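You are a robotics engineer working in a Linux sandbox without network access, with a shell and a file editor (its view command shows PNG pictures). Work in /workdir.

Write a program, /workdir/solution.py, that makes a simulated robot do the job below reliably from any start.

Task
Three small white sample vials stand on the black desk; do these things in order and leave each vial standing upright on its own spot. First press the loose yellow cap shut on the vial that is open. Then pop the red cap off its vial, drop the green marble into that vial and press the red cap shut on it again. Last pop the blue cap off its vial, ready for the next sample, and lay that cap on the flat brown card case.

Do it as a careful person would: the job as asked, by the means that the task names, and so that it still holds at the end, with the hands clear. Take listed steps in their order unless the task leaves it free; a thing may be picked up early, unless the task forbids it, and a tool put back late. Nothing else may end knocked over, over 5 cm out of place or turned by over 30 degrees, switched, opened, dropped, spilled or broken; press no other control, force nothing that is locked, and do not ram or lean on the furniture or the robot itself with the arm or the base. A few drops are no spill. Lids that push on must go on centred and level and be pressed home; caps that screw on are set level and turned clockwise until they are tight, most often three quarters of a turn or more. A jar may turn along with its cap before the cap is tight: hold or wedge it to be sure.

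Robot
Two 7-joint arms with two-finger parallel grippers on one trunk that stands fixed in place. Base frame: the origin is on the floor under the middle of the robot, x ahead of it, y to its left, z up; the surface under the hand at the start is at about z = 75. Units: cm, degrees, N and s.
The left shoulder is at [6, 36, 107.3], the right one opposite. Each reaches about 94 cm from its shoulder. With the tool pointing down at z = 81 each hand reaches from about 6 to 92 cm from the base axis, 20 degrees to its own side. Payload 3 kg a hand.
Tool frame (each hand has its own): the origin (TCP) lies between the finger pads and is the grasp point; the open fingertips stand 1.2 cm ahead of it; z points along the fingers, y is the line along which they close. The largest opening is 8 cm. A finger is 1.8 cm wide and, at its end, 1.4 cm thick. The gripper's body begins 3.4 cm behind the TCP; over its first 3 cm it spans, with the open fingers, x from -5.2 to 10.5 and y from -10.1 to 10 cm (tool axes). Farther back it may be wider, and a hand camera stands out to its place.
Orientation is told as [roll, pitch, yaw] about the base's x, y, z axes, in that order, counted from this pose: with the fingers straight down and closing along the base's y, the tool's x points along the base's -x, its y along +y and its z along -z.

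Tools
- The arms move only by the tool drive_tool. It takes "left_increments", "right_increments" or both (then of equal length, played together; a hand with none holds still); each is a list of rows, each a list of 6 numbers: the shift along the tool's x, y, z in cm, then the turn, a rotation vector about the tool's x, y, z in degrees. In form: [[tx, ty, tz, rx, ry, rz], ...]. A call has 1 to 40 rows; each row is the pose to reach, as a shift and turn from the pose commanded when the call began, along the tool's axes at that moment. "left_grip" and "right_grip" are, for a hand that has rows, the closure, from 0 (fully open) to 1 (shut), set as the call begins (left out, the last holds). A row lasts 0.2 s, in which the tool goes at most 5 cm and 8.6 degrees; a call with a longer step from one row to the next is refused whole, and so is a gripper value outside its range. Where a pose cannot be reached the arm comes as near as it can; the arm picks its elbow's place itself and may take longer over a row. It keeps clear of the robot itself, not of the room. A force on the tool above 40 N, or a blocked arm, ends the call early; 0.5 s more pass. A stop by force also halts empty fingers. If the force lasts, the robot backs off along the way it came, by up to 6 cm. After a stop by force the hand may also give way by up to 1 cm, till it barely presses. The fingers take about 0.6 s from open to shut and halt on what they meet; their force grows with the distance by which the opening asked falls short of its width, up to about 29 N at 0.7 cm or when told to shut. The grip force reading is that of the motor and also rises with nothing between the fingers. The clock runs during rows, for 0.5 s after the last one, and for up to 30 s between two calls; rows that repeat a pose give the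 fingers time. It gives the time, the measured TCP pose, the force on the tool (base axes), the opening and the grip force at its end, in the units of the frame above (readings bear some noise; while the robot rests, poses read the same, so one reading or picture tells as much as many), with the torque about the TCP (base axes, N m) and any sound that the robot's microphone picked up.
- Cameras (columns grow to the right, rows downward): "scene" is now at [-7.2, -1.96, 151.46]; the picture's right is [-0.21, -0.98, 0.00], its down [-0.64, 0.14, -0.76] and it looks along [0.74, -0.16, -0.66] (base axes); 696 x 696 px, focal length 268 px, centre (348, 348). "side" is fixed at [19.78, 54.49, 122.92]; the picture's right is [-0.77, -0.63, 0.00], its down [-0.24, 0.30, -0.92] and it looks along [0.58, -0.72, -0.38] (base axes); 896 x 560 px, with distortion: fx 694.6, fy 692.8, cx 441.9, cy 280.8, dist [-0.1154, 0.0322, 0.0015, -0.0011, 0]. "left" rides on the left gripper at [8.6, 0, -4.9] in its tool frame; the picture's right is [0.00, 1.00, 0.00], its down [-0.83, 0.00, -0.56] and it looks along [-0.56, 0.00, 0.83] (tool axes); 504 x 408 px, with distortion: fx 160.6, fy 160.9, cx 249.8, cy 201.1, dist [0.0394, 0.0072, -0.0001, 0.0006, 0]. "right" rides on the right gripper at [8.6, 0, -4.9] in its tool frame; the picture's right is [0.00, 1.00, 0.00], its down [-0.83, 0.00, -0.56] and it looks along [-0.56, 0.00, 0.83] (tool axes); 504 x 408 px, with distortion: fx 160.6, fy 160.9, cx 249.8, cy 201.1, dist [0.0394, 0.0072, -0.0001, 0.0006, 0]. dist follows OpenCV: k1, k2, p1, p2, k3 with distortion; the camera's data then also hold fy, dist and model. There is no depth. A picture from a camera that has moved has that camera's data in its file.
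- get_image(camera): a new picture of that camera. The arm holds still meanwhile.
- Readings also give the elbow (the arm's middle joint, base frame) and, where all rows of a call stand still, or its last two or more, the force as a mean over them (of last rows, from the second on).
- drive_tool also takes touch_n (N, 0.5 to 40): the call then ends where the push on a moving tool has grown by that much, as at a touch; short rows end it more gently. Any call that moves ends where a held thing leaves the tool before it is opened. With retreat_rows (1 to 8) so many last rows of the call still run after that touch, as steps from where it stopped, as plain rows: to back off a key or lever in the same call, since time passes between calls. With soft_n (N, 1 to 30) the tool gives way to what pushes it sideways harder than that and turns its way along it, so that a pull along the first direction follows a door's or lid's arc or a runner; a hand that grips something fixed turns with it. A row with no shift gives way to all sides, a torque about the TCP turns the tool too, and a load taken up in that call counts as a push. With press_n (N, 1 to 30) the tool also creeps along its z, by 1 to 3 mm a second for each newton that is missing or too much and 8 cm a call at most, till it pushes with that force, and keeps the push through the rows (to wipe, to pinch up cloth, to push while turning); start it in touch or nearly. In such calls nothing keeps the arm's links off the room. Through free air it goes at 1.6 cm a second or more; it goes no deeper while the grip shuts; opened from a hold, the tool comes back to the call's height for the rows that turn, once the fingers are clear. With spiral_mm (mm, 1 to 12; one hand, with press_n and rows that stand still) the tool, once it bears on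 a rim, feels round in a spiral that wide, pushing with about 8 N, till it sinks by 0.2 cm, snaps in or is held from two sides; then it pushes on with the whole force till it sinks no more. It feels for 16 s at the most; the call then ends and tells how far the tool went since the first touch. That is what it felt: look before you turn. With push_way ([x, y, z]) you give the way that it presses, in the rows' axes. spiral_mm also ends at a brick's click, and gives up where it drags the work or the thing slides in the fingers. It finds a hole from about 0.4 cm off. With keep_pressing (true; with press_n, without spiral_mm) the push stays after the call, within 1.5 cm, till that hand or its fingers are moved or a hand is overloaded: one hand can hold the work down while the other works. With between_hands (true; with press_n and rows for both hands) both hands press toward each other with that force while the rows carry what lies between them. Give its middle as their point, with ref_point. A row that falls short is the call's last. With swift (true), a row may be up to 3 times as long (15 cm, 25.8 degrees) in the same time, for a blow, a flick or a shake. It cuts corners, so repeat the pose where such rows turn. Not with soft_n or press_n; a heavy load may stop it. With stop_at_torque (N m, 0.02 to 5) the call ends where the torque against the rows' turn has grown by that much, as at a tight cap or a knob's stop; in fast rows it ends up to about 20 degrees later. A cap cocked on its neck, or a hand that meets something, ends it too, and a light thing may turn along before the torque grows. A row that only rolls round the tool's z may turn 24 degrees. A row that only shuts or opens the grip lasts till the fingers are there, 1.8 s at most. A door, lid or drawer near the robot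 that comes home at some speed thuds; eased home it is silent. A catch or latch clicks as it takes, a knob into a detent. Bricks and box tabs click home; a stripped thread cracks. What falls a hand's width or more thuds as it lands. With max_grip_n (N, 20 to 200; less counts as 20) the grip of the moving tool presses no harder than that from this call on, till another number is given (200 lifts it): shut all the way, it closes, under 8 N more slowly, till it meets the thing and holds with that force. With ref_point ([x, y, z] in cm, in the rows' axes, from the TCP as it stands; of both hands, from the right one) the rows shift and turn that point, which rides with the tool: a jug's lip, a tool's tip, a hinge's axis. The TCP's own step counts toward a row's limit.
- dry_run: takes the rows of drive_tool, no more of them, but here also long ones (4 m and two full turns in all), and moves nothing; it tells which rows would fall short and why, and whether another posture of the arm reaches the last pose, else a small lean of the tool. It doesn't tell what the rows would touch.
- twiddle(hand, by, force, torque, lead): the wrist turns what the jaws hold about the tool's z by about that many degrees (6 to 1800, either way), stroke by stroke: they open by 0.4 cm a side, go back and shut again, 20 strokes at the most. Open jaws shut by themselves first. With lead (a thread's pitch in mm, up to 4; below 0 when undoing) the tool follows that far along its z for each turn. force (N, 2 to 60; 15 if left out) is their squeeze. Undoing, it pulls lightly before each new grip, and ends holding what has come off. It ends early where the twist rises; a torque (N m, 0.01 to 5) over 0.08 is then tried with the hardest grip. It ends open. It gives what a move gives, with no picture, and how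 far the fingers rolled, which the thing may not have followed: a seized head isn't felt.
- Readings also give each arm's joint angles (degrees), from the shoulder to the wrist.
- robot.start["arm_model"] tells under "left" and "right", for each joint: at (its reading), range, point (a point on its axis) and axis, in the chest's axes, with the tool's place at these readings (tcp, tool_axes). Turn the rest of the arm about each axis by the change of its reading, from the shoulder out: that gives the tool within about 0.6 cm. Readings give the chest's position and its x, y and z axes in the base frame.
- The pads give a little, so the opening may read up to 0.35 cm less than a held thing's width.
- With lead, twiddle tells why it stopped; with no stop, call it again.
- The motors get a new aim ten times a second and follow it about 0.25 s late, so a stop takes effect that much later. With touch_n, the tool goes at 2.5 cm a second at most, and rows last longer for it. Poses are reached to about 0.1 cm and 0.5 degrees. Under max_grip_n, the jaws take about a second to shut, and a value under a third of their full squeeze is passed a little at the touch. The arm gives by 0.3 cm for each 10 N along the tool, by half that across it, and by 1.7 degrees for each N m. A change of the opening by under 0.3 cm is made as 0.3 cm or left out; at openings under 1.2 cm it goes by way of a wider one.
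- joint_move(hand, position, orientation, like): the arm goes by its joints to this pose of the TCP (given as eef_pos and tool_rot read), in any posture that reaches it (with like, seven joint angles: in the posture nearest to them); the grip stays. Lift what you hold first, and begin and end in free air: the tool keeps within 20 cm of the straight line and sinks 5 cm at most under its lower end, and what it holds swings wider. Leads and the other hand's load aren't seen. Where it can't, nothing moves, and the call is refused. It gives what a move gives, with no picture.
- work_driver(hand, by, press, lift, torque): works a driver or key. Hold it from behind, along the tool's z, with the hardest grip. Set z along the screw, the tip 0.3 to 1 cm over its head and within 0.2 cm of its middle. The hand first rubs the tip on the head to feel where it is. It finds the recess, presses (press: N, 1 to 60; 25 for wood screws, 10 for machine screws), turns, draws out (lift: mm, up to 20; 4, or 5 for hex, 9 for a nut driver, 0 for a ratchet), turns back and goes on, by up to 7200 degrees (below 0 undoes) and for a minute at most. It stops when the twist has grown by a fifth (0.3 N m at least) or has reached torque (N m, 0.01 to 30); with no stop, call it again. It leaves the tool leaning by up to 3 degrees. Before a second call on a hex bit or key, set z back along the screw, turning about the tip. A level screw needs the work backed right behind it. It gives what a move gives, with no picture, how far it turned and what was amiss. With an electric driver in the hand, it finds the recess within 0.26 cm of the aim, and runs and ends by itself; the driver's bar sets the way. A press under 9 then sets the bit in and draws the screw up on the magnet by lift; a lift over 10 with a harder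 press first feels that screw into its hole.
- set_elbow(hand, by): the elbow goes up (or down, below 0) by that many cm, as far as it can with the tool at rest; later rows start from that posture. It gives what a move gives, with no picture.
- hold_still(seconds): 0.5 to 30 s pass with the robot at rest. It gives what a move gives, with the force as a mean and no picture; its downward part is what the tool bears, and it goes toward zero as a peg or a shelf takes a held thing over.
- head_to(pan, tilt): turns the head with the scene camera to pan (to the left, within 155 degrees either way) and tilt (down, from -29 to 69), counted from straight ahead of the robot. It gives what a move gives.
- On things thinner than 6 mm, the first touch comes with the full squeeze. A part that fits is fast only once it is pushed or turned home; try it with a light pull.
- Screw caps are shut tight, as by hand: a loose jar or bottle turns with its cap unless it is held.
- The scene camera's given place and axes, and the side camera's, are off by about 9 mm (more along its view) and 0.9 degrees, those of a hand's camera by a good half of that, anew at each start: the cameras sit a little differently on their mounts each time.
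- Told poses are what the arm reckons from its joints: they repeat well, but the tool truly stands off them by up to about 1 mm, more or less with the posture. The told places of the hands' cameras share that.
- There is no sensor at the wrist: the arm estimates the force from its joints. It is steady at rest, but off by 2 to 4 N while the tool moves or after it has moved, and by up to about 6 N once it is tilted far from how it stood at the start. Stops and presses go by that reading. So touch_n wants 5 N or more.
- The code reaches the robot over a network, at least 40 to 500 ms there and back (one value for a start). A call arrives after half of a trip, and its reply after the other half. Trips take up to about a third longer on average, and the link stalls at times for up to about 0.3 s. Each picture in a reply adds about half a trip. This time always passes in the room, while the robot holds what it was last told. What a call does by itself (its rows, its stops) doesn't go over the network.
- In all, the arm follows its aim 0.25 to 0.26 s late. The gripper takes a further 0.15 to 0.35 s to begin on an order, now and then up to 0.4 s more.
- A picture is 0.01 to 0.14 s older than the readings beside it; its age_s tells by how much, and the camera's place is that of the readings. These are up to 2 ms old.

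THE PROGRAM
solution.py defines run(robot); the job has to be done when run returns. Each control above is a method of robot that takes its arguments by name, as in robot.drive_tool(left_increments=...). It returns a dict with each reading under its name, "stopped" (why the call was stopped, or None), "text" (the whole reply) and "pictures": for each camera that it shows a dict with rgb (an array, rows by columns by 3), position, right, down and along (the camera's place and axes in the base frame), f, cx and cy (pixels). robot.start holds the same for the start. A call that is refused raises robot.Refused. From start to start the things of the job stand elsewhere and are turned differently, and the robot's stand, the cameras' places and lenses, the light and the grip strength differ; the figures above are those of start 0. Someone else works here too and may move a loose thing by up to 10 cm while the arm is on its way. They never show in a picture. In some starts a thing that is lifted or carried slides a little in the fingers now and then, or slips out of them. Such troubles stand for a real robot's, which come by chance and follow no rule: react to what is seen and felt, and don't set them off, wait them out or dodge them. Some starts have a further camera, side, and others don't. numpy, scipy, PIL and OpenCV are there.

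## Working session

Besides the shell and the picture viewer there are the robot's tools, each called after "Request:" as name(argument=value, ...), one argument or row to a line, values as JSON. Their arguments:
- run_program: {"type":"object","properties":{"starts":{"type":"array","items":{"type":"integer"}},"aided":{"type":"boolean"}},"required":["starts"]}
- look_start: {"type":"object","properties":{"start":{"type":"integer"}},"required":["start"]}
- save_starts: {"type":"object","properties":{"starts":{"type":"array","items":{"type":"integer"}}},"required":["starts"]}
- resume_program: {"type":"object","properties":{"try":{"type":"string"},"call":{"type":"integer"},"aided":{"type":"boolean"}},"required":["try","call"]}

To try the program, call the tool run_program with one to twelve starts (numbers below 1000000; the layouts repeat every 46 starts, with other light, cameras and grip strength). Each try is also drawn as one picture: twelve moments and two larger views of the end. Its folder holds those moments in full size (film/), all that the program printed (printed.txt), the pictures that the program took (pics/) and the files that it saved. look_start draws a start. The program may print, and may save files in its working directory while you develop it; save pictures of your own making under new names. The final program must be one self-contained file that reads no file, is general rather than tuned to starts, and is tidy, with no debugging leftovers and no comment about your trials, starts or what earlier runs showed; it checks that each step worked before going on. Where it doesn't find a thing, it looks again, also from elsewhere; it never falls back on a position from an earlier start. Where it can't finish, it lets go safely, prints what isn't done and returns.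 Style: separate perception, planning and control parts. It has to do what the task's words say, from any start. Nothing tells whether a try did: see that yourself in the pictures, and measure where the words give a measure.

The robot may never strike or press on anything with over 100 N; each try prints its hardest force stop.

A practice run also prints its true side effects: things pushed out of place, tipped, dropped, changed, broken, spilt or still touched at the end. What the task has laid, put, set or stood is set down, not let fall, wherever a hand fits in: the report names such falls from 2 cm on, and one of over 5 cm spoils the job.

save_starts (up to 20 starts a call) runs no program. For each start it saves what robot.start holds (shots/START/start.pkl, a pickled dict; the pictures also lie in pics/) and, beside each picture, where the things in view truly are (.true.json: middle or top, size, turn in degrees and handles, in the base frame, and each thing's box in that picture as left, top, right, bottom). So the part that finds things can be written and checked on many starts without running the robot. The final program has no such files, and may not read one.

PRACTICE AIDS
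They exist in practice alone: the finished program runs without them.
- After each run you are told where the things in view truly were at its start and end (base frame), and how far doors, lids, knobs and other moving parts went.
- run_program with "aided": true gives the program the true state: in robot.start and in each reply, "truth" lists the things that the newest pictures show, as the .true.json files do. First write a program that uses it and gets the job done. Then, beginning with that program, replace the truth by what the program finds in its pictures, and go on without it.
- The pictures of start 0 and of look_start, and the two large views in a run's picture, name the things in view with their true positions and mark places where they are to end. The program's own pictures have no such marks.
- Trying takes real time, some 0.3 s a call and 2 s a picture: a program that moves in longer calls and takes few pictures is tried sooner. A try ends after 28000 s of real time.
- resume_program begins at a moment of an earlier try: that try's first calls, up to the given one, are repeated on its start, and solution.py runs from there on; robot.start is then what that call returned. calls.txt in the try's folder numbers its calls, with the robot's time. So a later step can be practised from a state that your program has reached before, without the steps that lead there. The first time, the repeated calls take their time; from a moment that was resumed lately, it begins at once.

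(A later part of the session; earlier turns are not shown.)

Request:
run_program(
  starts=[1,2,3,4,5,7],
  aided=true,
)

```text
start 1: the program ran to its end; ended at 334 s after 218 calls; force stops 0; side effects: none; picture: runs/012_start1/film.png
truly, at the start (base frame, cm): sample vial middle [62.9, -12.0, 77.0], turned -135.0 degrees; sample vial middle [71.4, 6.4, 77.0], turned -135.0 degrees; marble middle [70.8, 0.9, 75.8], turned -169.0 degrees; sample top [71.4, 6.4, 75.4], turned -135.0 degrees; sample vial middle [64.0, -1.8, 77.0], turned -135.0 degrees; card case middle [77.6, -4.3, 75.6], turned 9.0 degrees; tablet wake button middle [45.6, -38.0, 94.9], slid to -0.0 (shut 0.0, open 0.3); tablet middle [46.6, -30.3, 85.1], turned -121.0 degrees; sample vial lid middle [71.4, 6.4, 79.5], turned -135.0 degrees; sample vial lid middle [64.0, -1.8, 79.5], turned -135.0 degrees; monitor middle [85.2, -25.2, 98.2], turned -137.0 degrees; monitor power button middle [74.5, -26.9, 76.5], slid to -0.0 (shut 0.0, open 0.3); sample vial lid middle [71.4, -12.0, 75.4], turned -135.0 degrees
truly, at the end (base frame, cm): sample vial middle [62.8, -11.9, 77.0], turned -135.0 degrees; sample vial middle [71.4, 6.4, 77.0], turned -136.0 degrees; marble middle [71.4, 6.4, 76.2], turned 144.0 degrees; sample top [71.4, 6.4, 75.4], turned -136.0 degrees; sample vial middle [63.9, -1.8, 77.0], turned -135.0 degrees; card case middle [77.6, -4.3, 75.6], turned 8.0 degrees; tablet wake button middle [45.6, -38.0, 94.9], slid to -0.0 (shut 0.0, open 0.3); tablet middle [46.6, -30.3, 85.1], turned -121.0 degrees; sample vial lid middle [62.8, -11.9, 79.5], turned -132.0 degrees; monitor middle [85.2, -25.2, 98.2], turned -137.0 degrees; monitor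 power button middle [74.5, -26.9, 76.5], slid to -0.0 (shut 0.0, open 0.3)
truly, parts that move: tablet wake button slides from 0 (shut) to 3 (open) mm: -0 at the start, -0 to -0 on the way, -0 at the end; monitor power button slides from 0 (shut) to 3 (open) mm: -0 at the start, -0 to -0 on the way, -0 at the end; computer backup button slides from 0 (shut) to 3 (open) mm: -0 at the start, -0 to -0 on the way, -0 at the end
The job is done.
pick r(-106,24); put r(-103,24); pop l(-90,58) r(75,64); put r(93,33); pick r(120,40); put r(63,40); pick l(-158,12); put l(90,12); pop l(-45,58) r(120,64); put r(27,46); put r(27,46)
calls 218 robot time 334.2 cpu 15

start 2: the program ran to its end; ended at 315 s after 210 calls; force stops 0; side effects: none; picture: runs/012_start2/film.png
truly, at the start (base frame, cm): sample vial middle [62.9, -12.0, 77.0], turned -135.0 degrees; sample vial middle [71.4, 6.4, 77.0], turned -135.0 degrees; marble middle [80.5, 13.9, 75.8], turned -101.0 degrees; sample top [71.4, 6.4, 75.4], turned -135.0 degrees; sample vial middle [64.0, -1.8, 77.0], turned -135.0 degrees; card case middle [83.6, 5.2, 75.6], turned 73.0 degrees; tablet wake button middle [45.6, -37.9, 94.9], slid to -0.0 (shut 0.0, open 0.3); tablet middle [46.6, -30.3, 85.1], turned -121.0 degrees; sample vial lid middle [64.0, -1.8, 79.5], turned -135.0 degrees; monitor middle [85.2, -25.1, 98.2], turned -137.0 degrees; sample vial lid middle [71.4, 6.4, 79.5], turned -135.0 degrees; sample vial lid middle [71.4, -12.0, 75.4], turned -135.0 degrees; monitor power button middle [74.5, -26.9, 76.5], slid to -0.0 (shut 0.0, open 0.3); skate helmet middle [85.9, 36.4, 81.7], turned -135.0 degrees
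truly, at the end (base frame, cm): sample vial middle [62.9, -11.9, 77.0], turned -134.0 degrees; sample vial middle [71.5, 6.5, 77.0], turned -135.0 degrees; marble middle [71.5, 6.5, 76.2], turned -97.0 degrees; sample top [71.5, 6.5, 75.4], turned -135.0 degrees; sample vial middle [63.9, -1.8, 77.0], turned -135.0 degrees; card case middle [83.6, 5.2, 75.6], turned 73.0 degrees; tablet wake button middle [45.6, -37.9, 94.9], slid to -0.0 (shut 0.0, open 0.3); tablet middle [46.6, -30.3, 85.1], turned -121.0 degrees; sample vial lid middle [62.9, -11.9, 79.5], turned -168.0 degrees; monitor middle [85.2, -25.1, 98.2], turned -137.0 degrees
truly, parts that move: tablet wake button slides from 0 (shut) to 3 (open) mm: -0 at the start, -0 to -0 on the way, -0 at the end; monitor power button slides from 0 (shut) to 3 (open) mm: -0 at the start, -0 to -0 on the way, -0 at the end; computer backup button slides from 0 (shut) to 3 (open) mm: -0 at the start, -0 to -0 on the way, -0 at the end; computer power button slides from 0 (shut) to 3 (open) mm: -0 at the start, -0 to -0 on the way, -0 at the end
load shifted [0.06 0.02 0.16]
The job is done.
pick r(-46,24); put r(-79,24); pop l(-90,58) r(75,64); put r(39,40); pick l(49,33); put l(54,33); pick l(38,40); put l(54,40); pop l(-45,58) r(120,64); put r(19,46); put r(19,46)
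calls 210 robot time 314.8 cpu 14

start 3: the program ran to its end; ended at 284 s after 218 calls; force stops 0; side effects: none; picture: runs/012_start3/film.png
truly, at the start (base frame, cm): sample vial middle [62.9, -12.0, 77.0], turned -135.0 degrees; sample vial middle [71.4, 6.4, 77.0], turned -135.0 degrees; marble middle [89.8, 6.8, 75.8], turned -65.0 degrees; sample top [71.4, 6.4, 75.4], turned -135.0 degrees; sample vial middle [64.0, -1.8, 77.0], turned -135.0 degrees; card case middle [78.9, 0.3, 75.6], turned -95.0 degrees; tablet wake button middle [45.6, -38.0, 94.9], slid to -0.0 (shut 0.0, open 0.3); tablet middle [46.6, -30.3, 85.1], turned -121.0 degrees; monitor middle [85.2, -25.2, 98.2], turned -137.0 degrees; sample vial lid middle [64.0, -1.8, 79.5], turned -135.0 degrees; sample vial lid middle [71.4, 6.4, 79.5], turned -135.0 degrees; sample vial lid middle [71.4, -12.0, 75.4], turned -135.0 degrees; monitor power button middle [74.5, -26.9, 76.5], slid to -0.0 (shut 0.0, open 0.3)
truly, at the end (base frame, cm): sample vial middle [62.8, -12.0, 77.0], turned -135.0 degrees; sample vial middle [71.4, 6.3, 77.0], turned -135.0 degrees; marble middle [71.4, 6.3, 76.2], turned -57.0 degrees; sample top [71.4, 6.3, 75.4], turned -135.0 degrees; sample vial middle [64.0, -1.8, 77.0], turned -135.0 degrees; card case middle [78.9, 0.3, 75.6], turned -95.0 degrees; tablet wake button middle [45.6, -38.0, 94.9], slid to -0.0 (shut 0.0, open 0.3); tablet middle [46.6, -30.3, 85.1], turned -121.0 degrees; sample vial lid middle [62.8, -12.0, 79.5], turned -168.0 degrees; monitor middle [85.2, -25.2, 98.2], turned -137.0 degrees
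truly, parts that move: tablet wake button slides from 0 (shut) to 3 (open) mm: -0 at the start, -0 to -0 on the way, -0 at the end; monitor power button slides from 0 (shut) to 3 (open) mm: -0 at the start, -0 to -0 on the way, -0 at the end; computer backup button slides from 0 (shut) to 3 (open) mm: -0 at the start, -0 to -0 on the way, -0 at the end; computer power button slides from 0 (shut) to 3 (open) mm: -0 at the start, -0 to -0 on the way, -0 at the end
load shifted [-0.13 -0.05  0.08]
The job is done.
pick r(-46,24); put r(-79,24); pop l(-90,58) r(75,64); put r(-68,40); pick l(-16,46); put l(-6,33); pick r(-32,33); put r(-21,33); pop l(-45,58) r(120,64); put r(56,51); put r(56,51)
calls 218 robot time 283.9 cpu 15

start 4: the program ran to its end; ended at 395 s after 222 calls; force stops 0; side effects: none; picture: runs/012_start4/film.png
truly, at the start (base frame, cm): sample vial middle [66.5, -15.5, 77.0], turned -135.0 degrees; sample vial middle [75.0, 2.8, 77.0], turned -135.0 degrees; marble middle [81.0, 7.7, 75.8], turned 152.0 degrees; sample top [75.0, 2.8, 75.4], turned -135.0 degrees; sample vial middle [67.5, -5.3, 77.0], turned -135.0 degrees; card case middle [78.3, -5.9, 75.6], turned -13.0 degrees; tablet wake button middle [49.2, -41.5, 94.9], slid to -0.0 (shut 0.0, open 0.3); tablet middle [50.1, -33.9, 85.1], turned -121.0 degrees; monitor middle [88.7, -28.7, 98.2], turned -137.0 degrees; monitor power button middle [78.0, -30.4, 76.5], slid to -0.0 (shut 0.0, open 0.3); sample vial lid middle [75.0, 2.8, 79.5], turned -135.0 degrees; sample vial lid middle [75.0, -15.5, 75.4], turned -135.0 degrees; sample vial lid middle [67.5, -5.3, 79.5], turned -135.0 degrees; old phone middle [94.0, 31.8, 133.6], turned -120.0 degrees
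truly, at the end (base frame, cm): sample vial middle [66.5, -15.5, 77.0], turned -135.0 degrees; sample vial middle [74.9, 2.9, 77.0], turned -135.0 degrees; marble middle [75.0, 2.9, 76.2], turned 142.0 degrees; sample top [74.9, 2.9, 75.4], turned -135.0 degrees; sample vial middle [67.6, -5.3, 77.0], turned -135.0 degrees; card case middle [78.3, -5.9, 75.6], turned -13.0 degrees; tablet wake button middle [49.2, -41.5, 94.9], slid to -0.0 (shut 0.0, open 0.3); tablet middle [50.1, -33.9, 85.1], turned -121.0 degrees; sample vial lid middle [66.5, -15.5, 79.5], turned -169.0 degrees
truly, parts that move: tablet wake button slides from 0 (shut) to 3 (open) mm: -0 at the start, -0 to -0 on the way, -0 at the end; monitor power button slides from 0 (shut) to 3 (open) mm: -0 at the start, -0 to -0 on the way, -0 at the end; computer backup button slides from 0 (shut) to 3 (open) mm: -0 at the start, -0 to -0 on the way, -0 at the end; computer power button slides from 0 (shut) to 3 (open) mm: -0 at the start, -0 to -0 on the way, -0 at the end
The job is done.
pick r(-37,33); put r(-71,33); pop l(-80,58) r(85,64); put r(-96,33); pick l(-3,24); put l(-8,24); pick r(-95,24); put r(-25,24); pop l(-45,58) r(120,64); put r(26,51); put r(26,51)
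calls 222 robot time 394.8 cpu 15

start 5: the program ran to its end; ended at 295 s after 211 calls; force stops 0; side effects: none; picture: runs/012_start5/film.png
truly, at the start (base frame, cm): sample vial middle [66.5, -15.6, 77.0], turned -135.0 degrees; sample vial middle [75.0, 2.8, 77.0], turned -135.0 degrees; marble middle [83.4, 15.3, 75.8], turned -164.0 degrees; sample top [75.0, 2.8, 75.4], turned -135.0 degrees; sample vial middle [67.5, -5.3, 77.0], turned -135.0 degrees; card case middle [81.5, -11.0, 75.6], turned -97.0 degrees; tablet wake button middle [49.2, -41.5, 94.9], slid to -0.0 (shut 0.0, open 0.3); tablet middle [50.1, -33.9, 85.1], turned -121.0 degrees; sample vial lid middle [67.5, -5.3, 79.5], turned -135.0 degrees; monitor middle [88.7, -28.7, 98.2], turned -137.0 degrees; sample vial lid middle [75.0, 2.8, 79.5], turned -135.0 degrees; sample vial lid middle [75.0, -15.6, 75.4], turned -135.0 degrees; skate helmet middle [89.4, 32.9, 81.7], turned -135.0 degrees; monitor power button middle [78.0, -30.4, 76.5], slid to -0.0 (shut 0.0, open 0.3); old phone middle [94.0, 31.8, 133.6], turned -120.0 degrees
truly, at the end (base frame, cm): sample vial middle [66.5, -15.6, 77.0], turned -135.0 degrees; sample vial middle [75.0, 2.8, 77.0], turned -134.0 degrees; marble middle [75.0, 2.8, 76.2], turned -169.0 degrees; sample top [75.0, 2.8, 75.4], turned -134.0 degrees; sample vial middle [67.5, -5.3, 77.0], turned -135.0 degrees; card case middle [81.5, -11.0, 75.6], turned -97.0 degrees; tablet wake button middle [49.2, -41.5, 94.9], slid to -0.0 (shut 0.0, open 0.3); tablet middle [50.1, -33.9, 85.1], turned -121.0 degrees; sample vial lid middle [66.5, -15.6, 79.5], turned -145.0 degrees
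truly, parts that move: tablet wake button slides from 0 (shut) to 3 (open) mm: -0 at the start, -0 to -0 on the way, -0 at the end; monitor power button slides from 0 (shut) to 3 (open) mm: -0 at the start, -0 to -0 on the way, -0 at the end; computer backup button slides from 0 (shut) to 3 (open) mm: -0 at the start, -0 to -0 on the way, -0 at the end; computer power button slides from 0 (shut) to 3 (open) mm: -0 at the start, -0 to -0 on the way, -0 at the end
load shifted [ 0.07 -0.1  -0.13]
The job is done.
pick r(-98,33); put r(-107,33); pop l(-85,58) r(85,64); put r(55,40); pick l(39,46); put l(40,46); pick r(67,33); put r(83,33); pop l(-45,58) r(120,64); put r(-36,51); put r(-36,51)
calls 211 robot time 294.7 cpu 14

start 7: the program ran to its end; ended at 347 s after 259 calls; force stops 0; side effects: none; picture: runs/012_start7/film.png
truly, at the start (base frame, cm): sample vial middle [66.5, -8.5, 77.0], turned -135.0 degrees; sample vial middle [75.0, 9.9, 77.0], turned -135.0 degrees; marble middle [71.5, -3.3, 75.8], turned 97.0 degrees; sample top [75.0, 9.9, 75.4], turned -135.0 degrees; sample vial middle [67.5, 1.8, 77.0], turned -135.0 degrees; card case middle [87.5, 9.1, 75.6], turned -38.0 degrees; tablet wake button middle [49.2, -34.4, 94.9], slid to -0.0 (shut 0.0, open 0.3); tablet middle [50.1, -26.8, 85.1], turned -121.0 degrees; monitor middle [88.7, -21.6, 98.2], turned -137.0 degrees; monitor power button middle [78.0, -23.4, 76.5], slid to -0.0 (shut 0.0, open 0.3); sample vial lid middle [67.5, 1.8, 79.5], turned -135.0 degrees; sample vial lid middle [75.0, -8.5, 75.4], turned -135.0 degrees; sample vial lid middle [75.0, 9.9, 79.5], turned -135.0 degrees
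truly, at the end (base frame, cm): sample vial middle [66.5, -8.4, 77.0], turned -135.0 degrees; sample vial middle [74.9, 9.7, 77.0], turned -135.0 degrees; marble middle [75.0, 9.7, 76.2], turned 118.0 degrees; sample top [74.9, 9.7, 75.4], turned -135.0 degrees; sample vial middle [67.5, 1.7, 77.0], turned -135.0 degrees; card case middle [87.7, 9.0, 75.6], turned -38.0 degrees; tablet wake button middle [49.2, -34.4, 94.9], slid to -0.0 (shut 0.0, open 0.3); tablet middle [50.1, -26.8, 85.1], turned -121.0 degrees; sample vial lid middle [66.5, -8.4, 79.5], turned -168.0 degrees
truly, parts that move: tablet wake button slides from 0 (shut) to 3 (open) mm: -0 at the start, -0 to -0 on the way, -0 at the end; monitor power button slides from 0 (shut) to 3 (open) mm: -0 at the start, -0 to -0 on the way, -0 at the end; computer backup button slides from 0 (shut) to 3 (open) mm: -0 at the start, -0 to -0 on the way, -0 at the end; computer power button slides from 0 (shut) to 3 (open) mm: -0 at the start, -0 to -0 on the way, -0 at the end
load shifted [ 0.08 -0.1  -0.13]
load shifted [-0.18  0.11  0.54]
call 210 open_vial/set_down/carry/go/travel heard: thud
call 210 open_vial/set_down/carry/go/travel stopped (right hand): the held thing left the tool; the commanded pose is now the measured one
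Setback: a move was cut short (stopped (right hand): the held thing left the tool; the commanded pose is now the measured one).
call 235 lay_on_card/set_down/ease/move stopped in row 2 (left hand): the held thing left the tool; the commanded pose is now the measured one
Setback: a move was cut short (stopped in row 2 (left hand): the held thing left the tool; the commanded pose is now the measured one).
Setback: no way to take the blue cap to its place.
Setback: no way to take the blue cap to its place.
Setback: no way to take the blue cap to its place.
Setback: no way to take the blue cap to its place.
Setback: no way to take the blue cap to its place.
Not done: lay the blue cap on the card case; take the hands clear.
pick r(-44,24); put r(-78,24); pop l(-90,58) r(75,64); put r(-27,46); pick l(95,0); put l(117,0); pick r(-15,33); put r(25,33); pop l(-45,58) r(120,64); put r(23,46); put r(23,46); pick l(26,12); put l(11,24)
calls 259 robot time 347.1 cpu 21
```

```bash
cd /workdir && sed -n 195,260p runs/012_start7/trace.txt | cut -c1-260
```

```text
195 253.1 open_vial/pull_until_pop/strain ('l', [67.04, 2.16, 77.72], [-5.6, -0.8, 6.1], 2.31, 35.8) ('r', [67.75, 1.22, 80.42], [3.6, 2.0, -7.5], 2.4, 35.5) 
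196 254.0 open_vial/pull_until_pop/strain ('l', [67.06, 2.16, 77.69], [-5.9, -0.4, 9.0], 2.31, 36.2) ('r', [67.77, 1.23, 80.39], [4.3, 1.4, -9.3], 2.4, 35.8) 
197 254.8 open_vial/pull_until_pop/strain ('l', [67.11, 2.24, 77.67], [-3.1, -1.4, 9.5], 2.31, 36.3) ('r', [67.63, 1.39, 81.04], [-1.1, -0.1, -1.2], 2.4, 35.9)  heard: pop
198 255.8 open_vial/pull_until_pop/strain ('l', [67.03, 2.24, 77.7], [-0.2, -0.2, -1.5], 2.31, 35.9) ('r', [67.72, 1.28, 81.06], [-1.0, 0.9, -1.1], 2.4, 35.6) 
199 256.9 open_vial/grip ('l', [67.04, 2.23, 77.69], [-0.2, -0.3, -1.6], 4.4, 0.0) [ 27  46   2 101 148  27  19] 
200 259.3 open_vial/back_out/move ('l', [63.55, 5.79, 84.28], [-0.4, -0.9, -1.6], 4.4, 0.1) [ 24  32   2 115 145  28  20] 
201 261.1 open_vial/park/go/travel ('l', [59.99, 7.62, 94.26], [0.0, -0.3, -1.4], 4.4, 0.1) [0 0 0 0 0 0 0] 
202 262.7 open_vial/park/go/travel ('l', [59.98, 9.39, 103.09], [-0.4, -0.5, -1.0], 4.4, 0.1) [0 0 0 0 0 0 0] 
203 264.3 open_vial/park/go/travel ('l', [55.5, 12.6, 107.83], [-0.2, -1.6, -0.9], 4.4, 0.1) [ 2  0 -2  0 -1  0  0] 
204 265.9 open_vial/park/go/travel ('l', [49.47, 19.55, 108.78], [0.0, -0.8, 0.8], 4.4, 0.1) [ 1  0 -1  0  0  0  0] 
205 267.5 open_vial/park/go/travel ('l', [43.99, 31.03, 109.35], [0.5, -1.6, 0.7], 4.4, 0.1) [0 0 0 0 0 0 0] 
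206 268.5 open_vial/back_out/move ('r', [67.72, 1.28, 82.84], [-3.1, 0.9, 0.3], 2.4, 36.0) [17 62  1 66 61 83 50] 
207 271.0 open_vial/set_down/carry/go/travel ('r', [67.67, 1.33, 86.81], [-0.3, 0.5, -0.6], 2.4, 36.3) [0 0 1 0 0 0 0] 
208 273.1 open_vial/set_down/carry/go/travel ('r', [69.47, -1.81, 86.42], [-0.4, 1.4, 0.2], 2.4, 36.5) [ 0  0  0  0 -1  0  0] 
209 275.1 open_vial/set_down/carry/go/travel ('r', [72.29, -4.22, 90.89], [-1.3, 2.3, -1.1], 2.42, 35.9) [0 0 0 0 0 0 0] 
210 276.9 open_vial/set_down/carry/go/travel ('r', [73.53, -4.13, 97.05], [-0.9, 2.1, 0.5], 0.0, 26.4) [ 1  3 -2 -5  0 10 16] stopped (right hand): the held thing left the tool; the commanded pose is now the measured one heard: thud stopped (right hand): the h
211 278.4 recover/free_fingers/grip ('r', [73.56, -4.1, 96.95], [-1.5, 2.1, -0.3], 4.4, 0.1) [ 34  33 -10  94   6  36 -92] 
212 280.1 lay_on_card/pick/find/park/go/travel ('r', [66.46, -7.25, 108.78], [-0.2, 1.4, -1.2], 4.4, 0.1) [ 3  0 -3  0  1  0  0] 
213 281.6 lay_on_card/pick/find/park/go/travel ('r', [57.25, -11.8, 117.07], [-0.7, 1.2, -1.4], 4.4, 0.0) [ 4  0 -4  0 -1  0  1] 
214 283.9 lay_on_card/pick/find/park/go/travel ('r', [44.06, -30.92, 109.29], [-1.1, 1.3, 0.3], 4.4, 0.0) [0 0 0 0 0 0 0] 
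215 284.9 lay_on_card/pick/find/go/travel ('l', [43.98, 31.02, 113.3], [-0.6, -0.6, 0.9], 4.4, 0.0) [0 0 0 0 0 0 0] 
216 286.7 lay_on_card/pick/find/go/travel ('l', [52.78, 23.56, 119.7], [-0.6, -0.7, 0.7], 4.4, 0.2) [ 2  0 -2  0  0  0  0] 
217 288.4 lay_on_card/pick/find/go/travel ('l', [59.39, 14.12, 123.12], [0.1, -0.5, 1.1], 4.4, 0.0) [-1  0  1  0  0  0  0] 
218 289.7 lay_on_card/pick/find/go/travel ('l', [68.91, 10.16, 114.7], [-0.3, 0.7, 0.8], 4.4, 0.0) [-1  0  1  0 -1  0  0] 
219 291.1 lay_on_card/pick/find/go/travel ('l', [76.04, 7.21, 103.11], [-1.2, -0.6, 2.1], 4.4, 0.0) [-1  0  1  0 -1  0  0] 
220 lay_on_card/pick/find/look/look image {'camera': 'left'}
221 294.4 lay_on_card/pick/approach/go/travel ('l', [70.66, 1.09, 93.85], [-1.0, -0.2, 0.3], 4.4, 0.0) [0 0 0 0 0 0 0] 
222 295.6 lay_on_card/pick/approach/go/travel ('l', [74.16, -0.81, 83.73], [-1.3, -0.5, 0.4], 4.4, 0.1) [0 0 0 0 0 0 0] 
223 lay_on_card/pick/approach/drift/look/look image {'camera': 'left'}
224 298.4 lay_on_card/pick/approach/ease/move ('l', [74.17, -0.83, 79.3], [-0.3, -0.4, 1.3], 4.4, 0.1) [  29   59    1   70  -16   45 -114] 
225 lay_on_card/pick/approach/drift/look/look image {'camera': 'left'}
226 300.1 lay_on_card/pick/approach/ease/move ('l', [74.19, -0.84, 77.26], [-0.7, -0.4, 1.2], 4.4, 0.1) [  29   62    1   68  -16   44 -114] 
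227 lay_on_card/pick/clasp/drift/look/look image {'camera': 'left'}
228 301.6 lay_on_card/pick/clasp/grip ('l', [74.2, -0.84, 77.28], [-0.7, -0.4, 1.2], 2.2, 36.5) [  29   62    1   69  -16   44 -114] 
229 302.6 lay_on_card/pick/back_out/move ('l', [74.17, -0.8, 79.84], [0.4, -0.5, 0.2], 2.2, 35.8) [  29   58    2   70  -16   46 -114] 
230 304.6 lay_on_card/set_down/carry/go/travel ('l', [81.86, 8.22, 84.41], [0.0, -0.5, -0.1], 2.2, 35.7) [ 1  0 -1  0  2  0 -1] 
231 306.3 lay_on_card/set_down/carry/go/travel ('l', [81.76, 8.2, 80.38], [0.6, -0.4, -0.1], 2.2, 35.6) [0 0 0 0 0 0 0] 
232 lay_on_card/set_down/carry/drift/look/look image {'camera': 'left'}
233 309.0 lay_on_card/set_down/carry/move ('l', [85.19, 8.82, 78.73], [-0.3, -0.3, 2.7], 2.2, 35.9) [  19   69    2   56  -25   36 -132] 
234 lay_on_card/set_down/carry/look/look image {'camera': 'left'}
235 310.3 lay_on_card/set_down/ease/move ('l', [85.2, 9.01, 77.78], [-1.8, 0.0, 0.6], 0.0, 27.5) [  19   70    2   56  -25   36 -132] stopped in row 2 (left hand): the held thing left the tool; the commanded pose is now the measured one stopped in row 2 (left 
236 311.7 recover/free_fingers/grip ('l', [85.21, 9.01, 77.8], [-1.8, -0.1, 1.1], 4.44, 0.1) [  19   70    2   56  -25   36 -132] 
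237 313.3 recover/back_out/move ('l', [81.82, 8.23, 80.43], [1.3, -0.1, 0.8], 4.44, 0.0) [  20   59    1   72  -27   31 -127] 
238 315.1 lay_on_card/pick/find/go/travel ('l', [75.22, 10.55, 84.55], [1.1, 0.1, -0.2], 4.44, 0.0) [0 0 0 0 0 0 0] 
239 316.6 lay_on_card/pick/find/go/travel ('l', [78.54, 10.59, 93.29], [0.2, 0.1, -0.6], 4.44, 0.1) [0 0 0 0 0 0 0] 
240 318.1 lay_on_card/pick/find/go/travel ('l', [76.01, 7.24, 103.06], [-0.3, -0.8, 0.1], 4.44, 0.1) [ 0  0 -1  0  0  0  0] 
241 lay_on_card/pick/find/look/look image {'camera': 'left'}
242 320.1 lay_on_card/pick/find/go/travel ('l', [70.09, 6.98, 105.33], [0.4, -0.8, 0.3], 4.44, 0.1) [ 1  0 -1  0  0  0  0] 
243 321.7 lay_on_card/pick/find/go/travel ('l', [60.94, 8.66, 105.49], [0.4, -0.4, -0.2], 4.44, 0.0) [ 3  0 -3  0  0  0  0] 
244 lay_on_card/pick/find/look/look image {'camera': 'left'}
245 323.8 lay_on_card/pick/find/go/travel ('l', [66.67, 2.36, 105.19], [-0.4, -0.7, 0.5], 4.44, 0.0) [0 0 0 0 0 1 0] 
246 325.6 lay_on_card/pick/find/go/travel ('l', [69.5, -2.83, 103.09], [-0.9, 0.2, 1.1], 4.44, 0.1) [ 1  0 -1  0  1  0  0] 
247 lay_on_card/pick/find/look/look image {'camera': 'left'}
248 328.1 lay_on_card/pick/find/go/travel ('l', [70.4, -1.98, 102.86], [-0.2, -0.6, 0.4], 4.44, 0.1) [0 0 0 0 0 0 0] 
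249 330.1 lay_on_card/pick/find/go/travel ('l', [70.79, -0.81, 102.85], [0.5, -0.8, -0.3], 4.44, 0.1) [-1  0  2  0 -1  0  1] 
250 332.1 lay_on_card/pick/find/go/travel ('l', [70.83, 0.67, 102.96], [0.1, -0.9, 0.8], 4.44, 0.0) [-2  0  2  0 -2  0  1] 
251 334.2 lay_on_card/pick/find/go/travel ('l', [70.37, 2.41, 103.11], [-0.3, -0.6, 0.3], 4.44, 0.1) [-2  0  3  0 -2  0  1] 
252 336.2 lay_on_card/pick/find/go/travel ('l', [69.47, 4.4, 103.46], [0.3, -1.2, 0.0], 4.44, 0.0) [-3  0  3  0 -3  0  2] 
253 lay_on_card/pick/find/look/look image {'camera': 'left'}
254 337.6 lay_on_card/pick/find/go/travel ('l', [69.57, 1.99, 92.97], [-0.4, -0.1, 1.1], 4.44, 0.0) [-3  0  3  0 -4  0  3] 
255 338.9 lay_on_card/pick/find/go/travel ('l', [69.35, 2.29, 86.13], [0.6, 0.2, 1.0], 4.44, 0.1) [ 0  0  0  0 -2  0  1] 
256 lay_on_card/pick/find/look/look image {'camera': 'left'}
257 343.9 park/go/travel ('l', [65.37, 10.94, 94.94], [-0.2, -1.0, 0.1], 4.44, 0.0) [-2  0  2  0 -1  0  1] 
258 345.5 park/go/travel ('l', [56.51, 20.42, 104.04], [-0.3, -0.9, -0.1], 4.44, 0.1) [-1  0  1  0  0  0  0] 
259 347.1 park/go/travel ('l', [43.94, 31.0, 109.32], [0.3, -0.7, 0.9], 4.44, 0.0) [ 2  0 -2  0 -1  0  1] 
```

View /workdir/runs/012_start7/film.png

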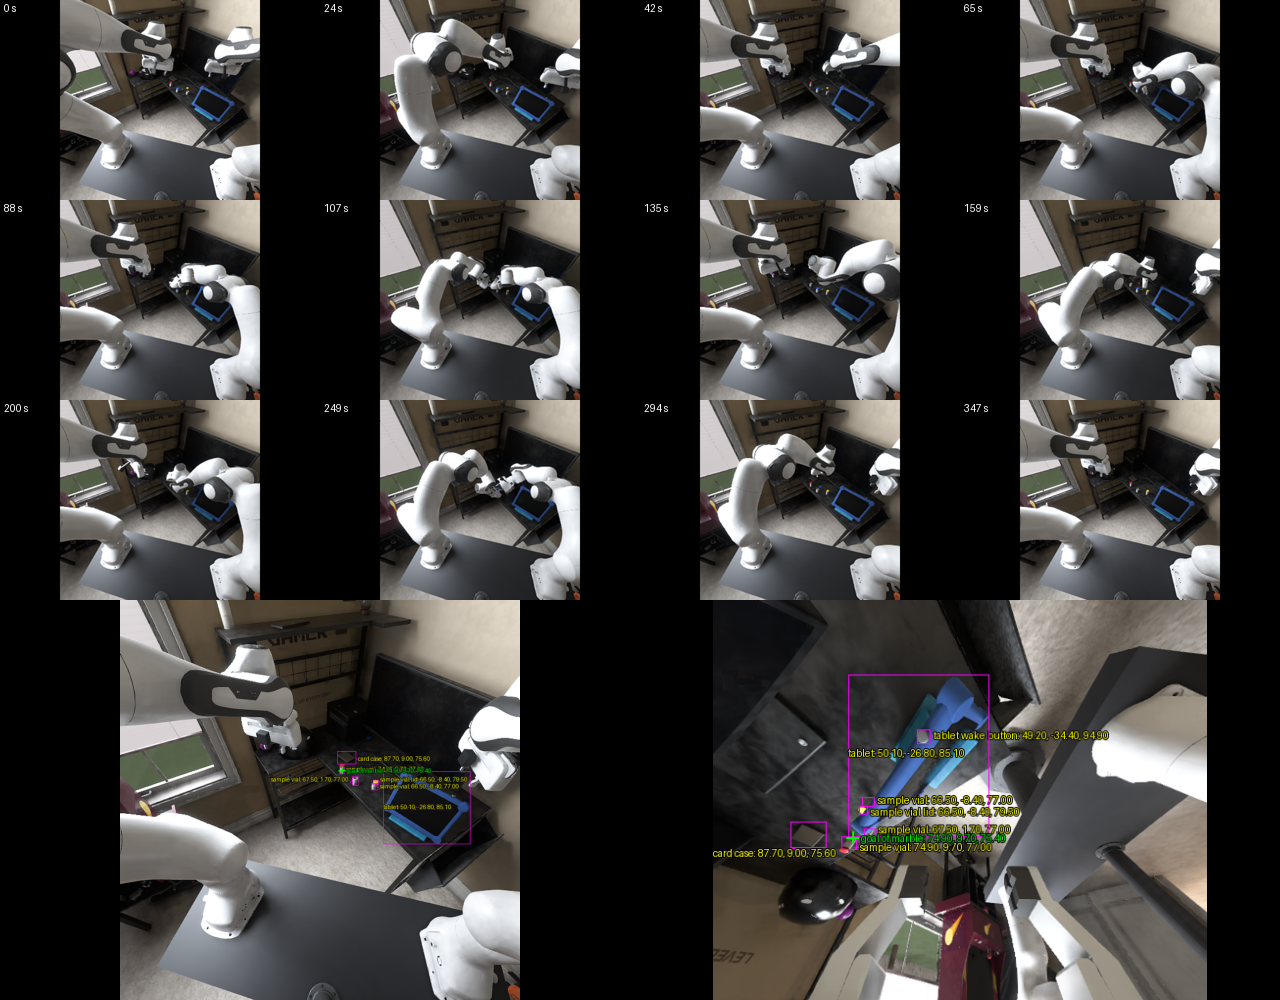

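```bash
cd /workdir && ls runs/012_start7 | head -70 | tr '\n' ' ' && python - <<'E'
import pickle,glob,numpy as np
for f in sorted(glob.glob('runs/012_start7/look*.pkl'))[-16:]:
    d=pickle.load(open(f,'rb'))
    print(f[-7:-4],d['hand'],d['pose'][0].round(2),d['width'],d['load'] and (d['load'][0],d['load'][1].round(2)),[ {k:v for k,v in t.items() if k not in('name',)} for t in d['truth'] if t['name']=='sample vial lid' and (t['centre'][2]<79 or t['centre'][2]>80)])
E
```

```text
calls.txt film film.png look000.pkl look001.pkl look002.pkl look003.pkl look004.pkl look005.pkl look006.pkl look007.pkl look008.pkl look009.pkl look010.pkl look011.pkl look012.pkl look013.pkl look014.pkl look015.pkl look016.pkl look017.pkl look018.pkl look019.pkl look020.pkl look021.pkl look022.pkl look023.pkl look024.pkl look025.pkl look026.pkl look027.pkl look028.pkl look029.pkl look030.pkl look031.pkl look032.pkl look033.pkl look034.pkl look035.pkl look036.pkl look037.pkl look038.pkl look039.pkl look040.pkl look041.pkl look042.pkl look043.pkl look044.pkl look045.pkl look046.pkl look047.pkl look048.pkl look049.pkl look050.pkl pics printed.txt solution.py trace.txt 035 right [67.74  1.39 82.39] 4.62 None []
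036 left [63.54  5.76 84.2 ] 4.64 None []
037 left [63.54  5.76 77.7 ] 4.64 None []
038 left [67.08  2.22 77.7 ] 4.62 None []
039 right [67.74  1.39 80.39] 4.62 None []
040 left [ 76.01   7.26 103.1 ] 4.4 None [{'centre': [74.2, -0.8, 76.3], 'size': [2.6, 2.6, 0.9], 'yaw': -103.0, 'tilt': 97, 'foot_top_z': [74.6, 77.9]}]
041 left [74.2 -0.8 83.8] 4.4 None [{'centre': [74.2, -0.8, 76.3], 'size': [2.6, 2.6, 0.9], 'yaw': -103.0, 'tilt': 97, 'foot_top_z': [74.6, 77.9]}]
042 left [74.2 -0.8 79.3] 4.4 None [{'centre': [74.2, -0.8, 76.3], 'size': [2.6, 2.6, 0.9], 'yaw': -103.0, 'tilt': 97, 'foot_top_z': [74.6, 77.9]}]
043 left [74.2 -0.8 77.3] 4.4 None [{'centre': [74.2, -0.8, 76.3], 'size': [2.6, 2.6, 0.9], 'yaw': -103.0, 'tilt': 97, 'foot_top_z': [74.6, 77.9]}]
044 left [81.78  8.23 80.39] 2.2 ('blue cap', array([-0.19, -0.02,  1.  ])) []
045 left [85.2   8.88 78.7 ] 2.2 ('blue cap', array([-0.18,  0.02,  0.9 ])) [{'centre': [85.4, 8.9, 77.8], 'size': [2.6, 2.6, 0.9], 'yaw': -120.0, 'tilt': 88, 'foot_top_z': [76.3, 79.2]}]
046 left [ 76.01   7.26 103.1 ] 4.44 None []
047 left [ 60.98   8.67 105.49] 4.44 None []
048 left [ 69.48  -2.85 103.1 ] 4.44 None []
049 left [ 69.49   4.43 103.46] 4.44 None []
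050 left [69.31  2.25 86.05] 4.44 None [{'centre': [111.4, -2.9, 75.5], 'size': [2.6, 2.6, 0.9], 'yaw': 156.0, 'tilt': 180, 'foot_top_z': [75.0, 75.9]}]
```

```bash
cd /workdir && cat sheet.py && cat > lk.py <<'E'
import pickle,sys,numpy as np,cv2
# lk.py out cols scale gamma run:idx ...
out,cols,scale,gamma=sys.argv[1],int(sys.argv[2]),float(sys.argv[3]),float(sys.argv[4])
ims=[]
import glob
for a in sys.argv[5:]:
    r,ii=a.split(':')
    r=glob.glob(f'runs/{r}')[0]
    L=[]
    for p in ii.split(','):
        L+= list(range(int(p.split('-')[0]),int(p.split('-')[1])+1)) if '-' in p else [int(p)]
    for i in L:
        d=pickle.load(open(f'{r}/look{i:03d}.pkl','rb'))
        im=(255*(d['picture']['rgb']/255.)**gamma).astype(np.uint8)
        im=cv2.resize(im,None,fx=scale,fy=scale,interpolation=cv2.INTER_AREA if scale<1 else cv2.INTER_CUBIC)
        cv2.putText(im,f'{r[5:]} {i} {d["hand"][0]}',(3,12),0,.42,(255,255,0),1)
        ims.append(im)
while len(ims)%cols: ims.append(ims[0]*0)
cv2.imwrite(out,np.vstack([np.hstack(ims[i:i+cols]) for i in range(0,len(ims),cols)])[...,::-1])
E
python lk.py v/a.png 3 1 0.8 012_start7:39-45,46,50
```

```text
import sys, cv2, numpy as np, glob, os
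# sheet.py out cols scale files... (hand pics cropped if CROP=x0,y0,x1,y1)
out,cols,s=sys.argv[1],int(sys.argv[2]),float(sys.argv[3]); ims=[]
for f in sys.argv[4:]:
    im=cv2.imread(f)
    if os.environ.get('CROP'): x0,y0,x1,y1=map(int,os.environ['CROP'].split(',')); im=im[y0:y1,x0:x1]
    im=cv2.resize(im,None,fx=s,fy=s,interpolation=cv2.INTER_CUBIC if s>1 else cv2.INTER_AREA)
    g=float(os.environ.get('GAMMA',1)); im=(255*(im/255.)**g).astype(np.uint8)
    if ims: im=cv2.resize(im,ims[0].shape[1::-1])
    cv2.putText(im,os.path.basename(f)[:-4],(3,14),0,.5,(0,255,255)); ims.append(im)
while len(ims)%cols: ims.append(ims[0]*0)
cv2.imwrite(out,np.vstack([np.hstack(ims[i:i+cols]) for i in range(0,len(ims),cols)]))
```

View /workdir/v/a.png

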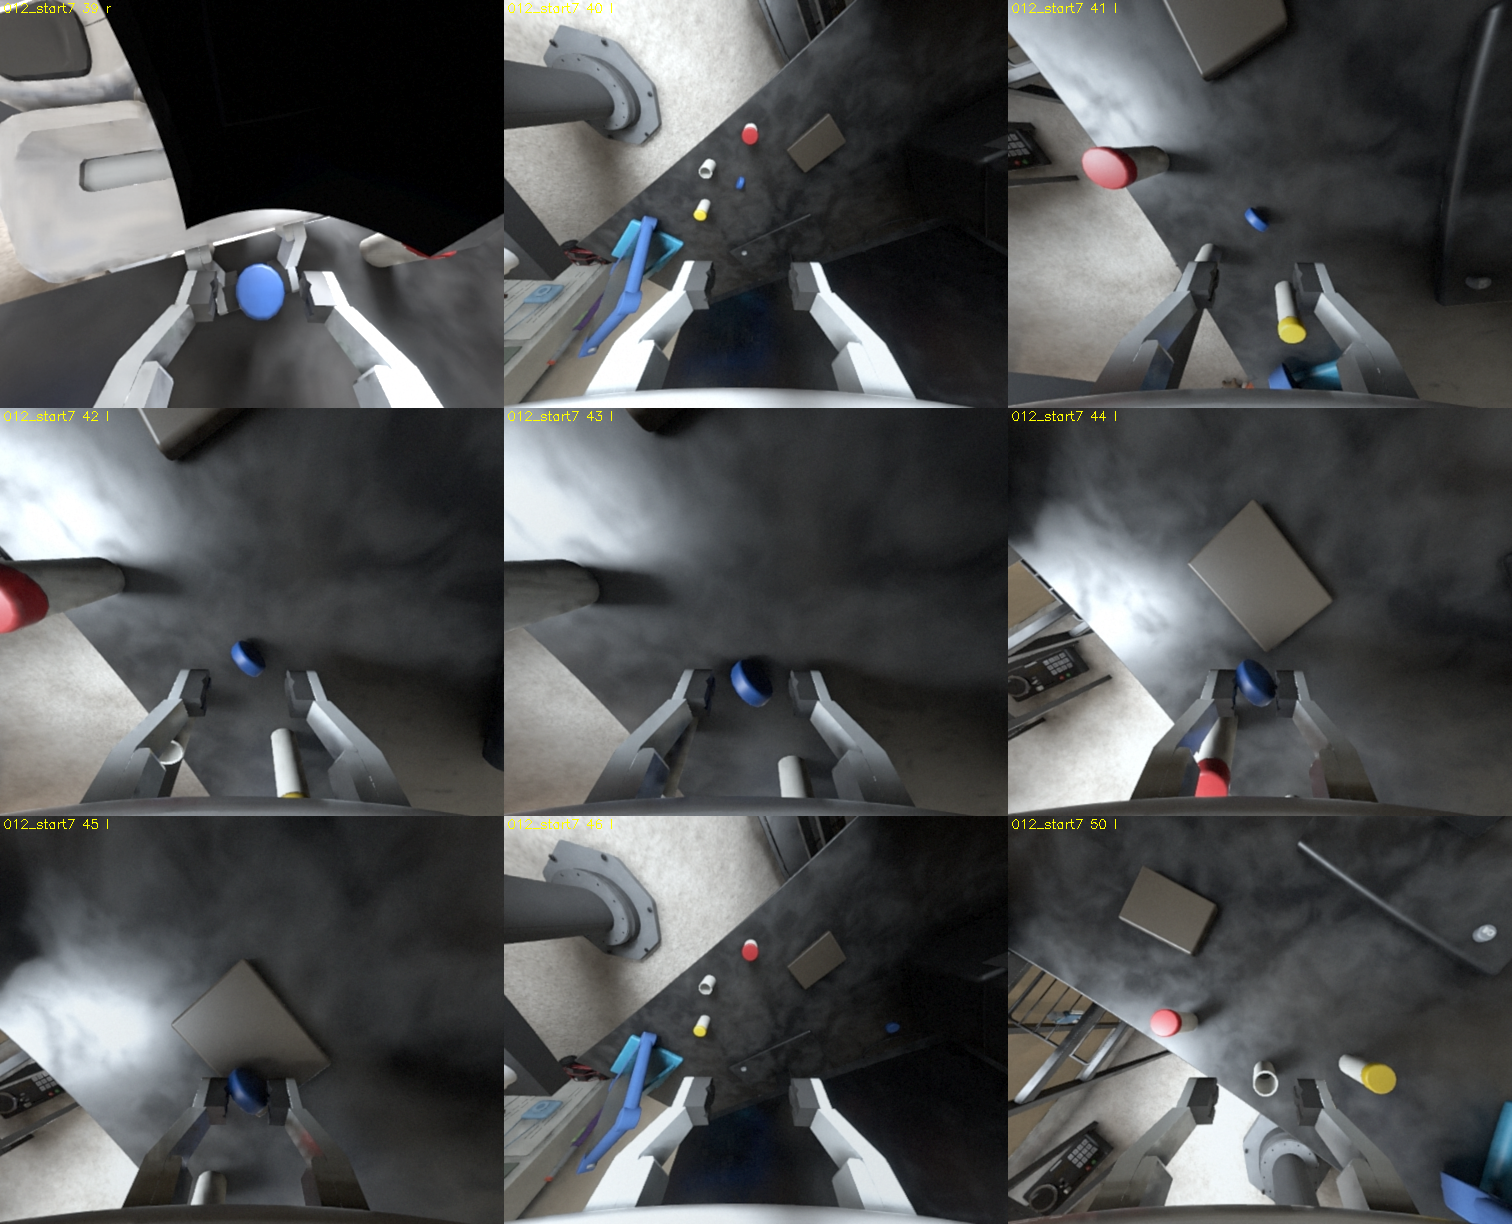

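```bash
cd /workdir && python - <<'E'
import pickle,numpy as np,cv2
def crop(r,i,x,y,h=40,g=.6):
    d=pickle.load(open(f'runs/{r}/look{i:03d}.pkl','rb'))
    im=d['picture']['rgb'][y-h:y+h,x-h:x+h]
    im=(255*(im/255.)**g).astype(np.uint8)
    return cv2.resize(im,(400,400),interpolation=cv2.INTER_CUBIC)
r='012_start7'
ims=[crop(r,41,248,218,20),crop(r,42,248,250),crop(r,43,248,274),crop(r,44,248,274),crop(r,45,248,274),crop(r,46,388,211,15),crop(r,39,260,292),crop(r,41,105,168,45)]
cv2.imwrite('v/a.png',np.vstack([np.hstack(ims[:4]),np.hstack(ims[4:])])[...,::-1])
E
python lk.py v/b.png 5 0.7 0.8 012_start4:8-32
```

```text
(no output)
```

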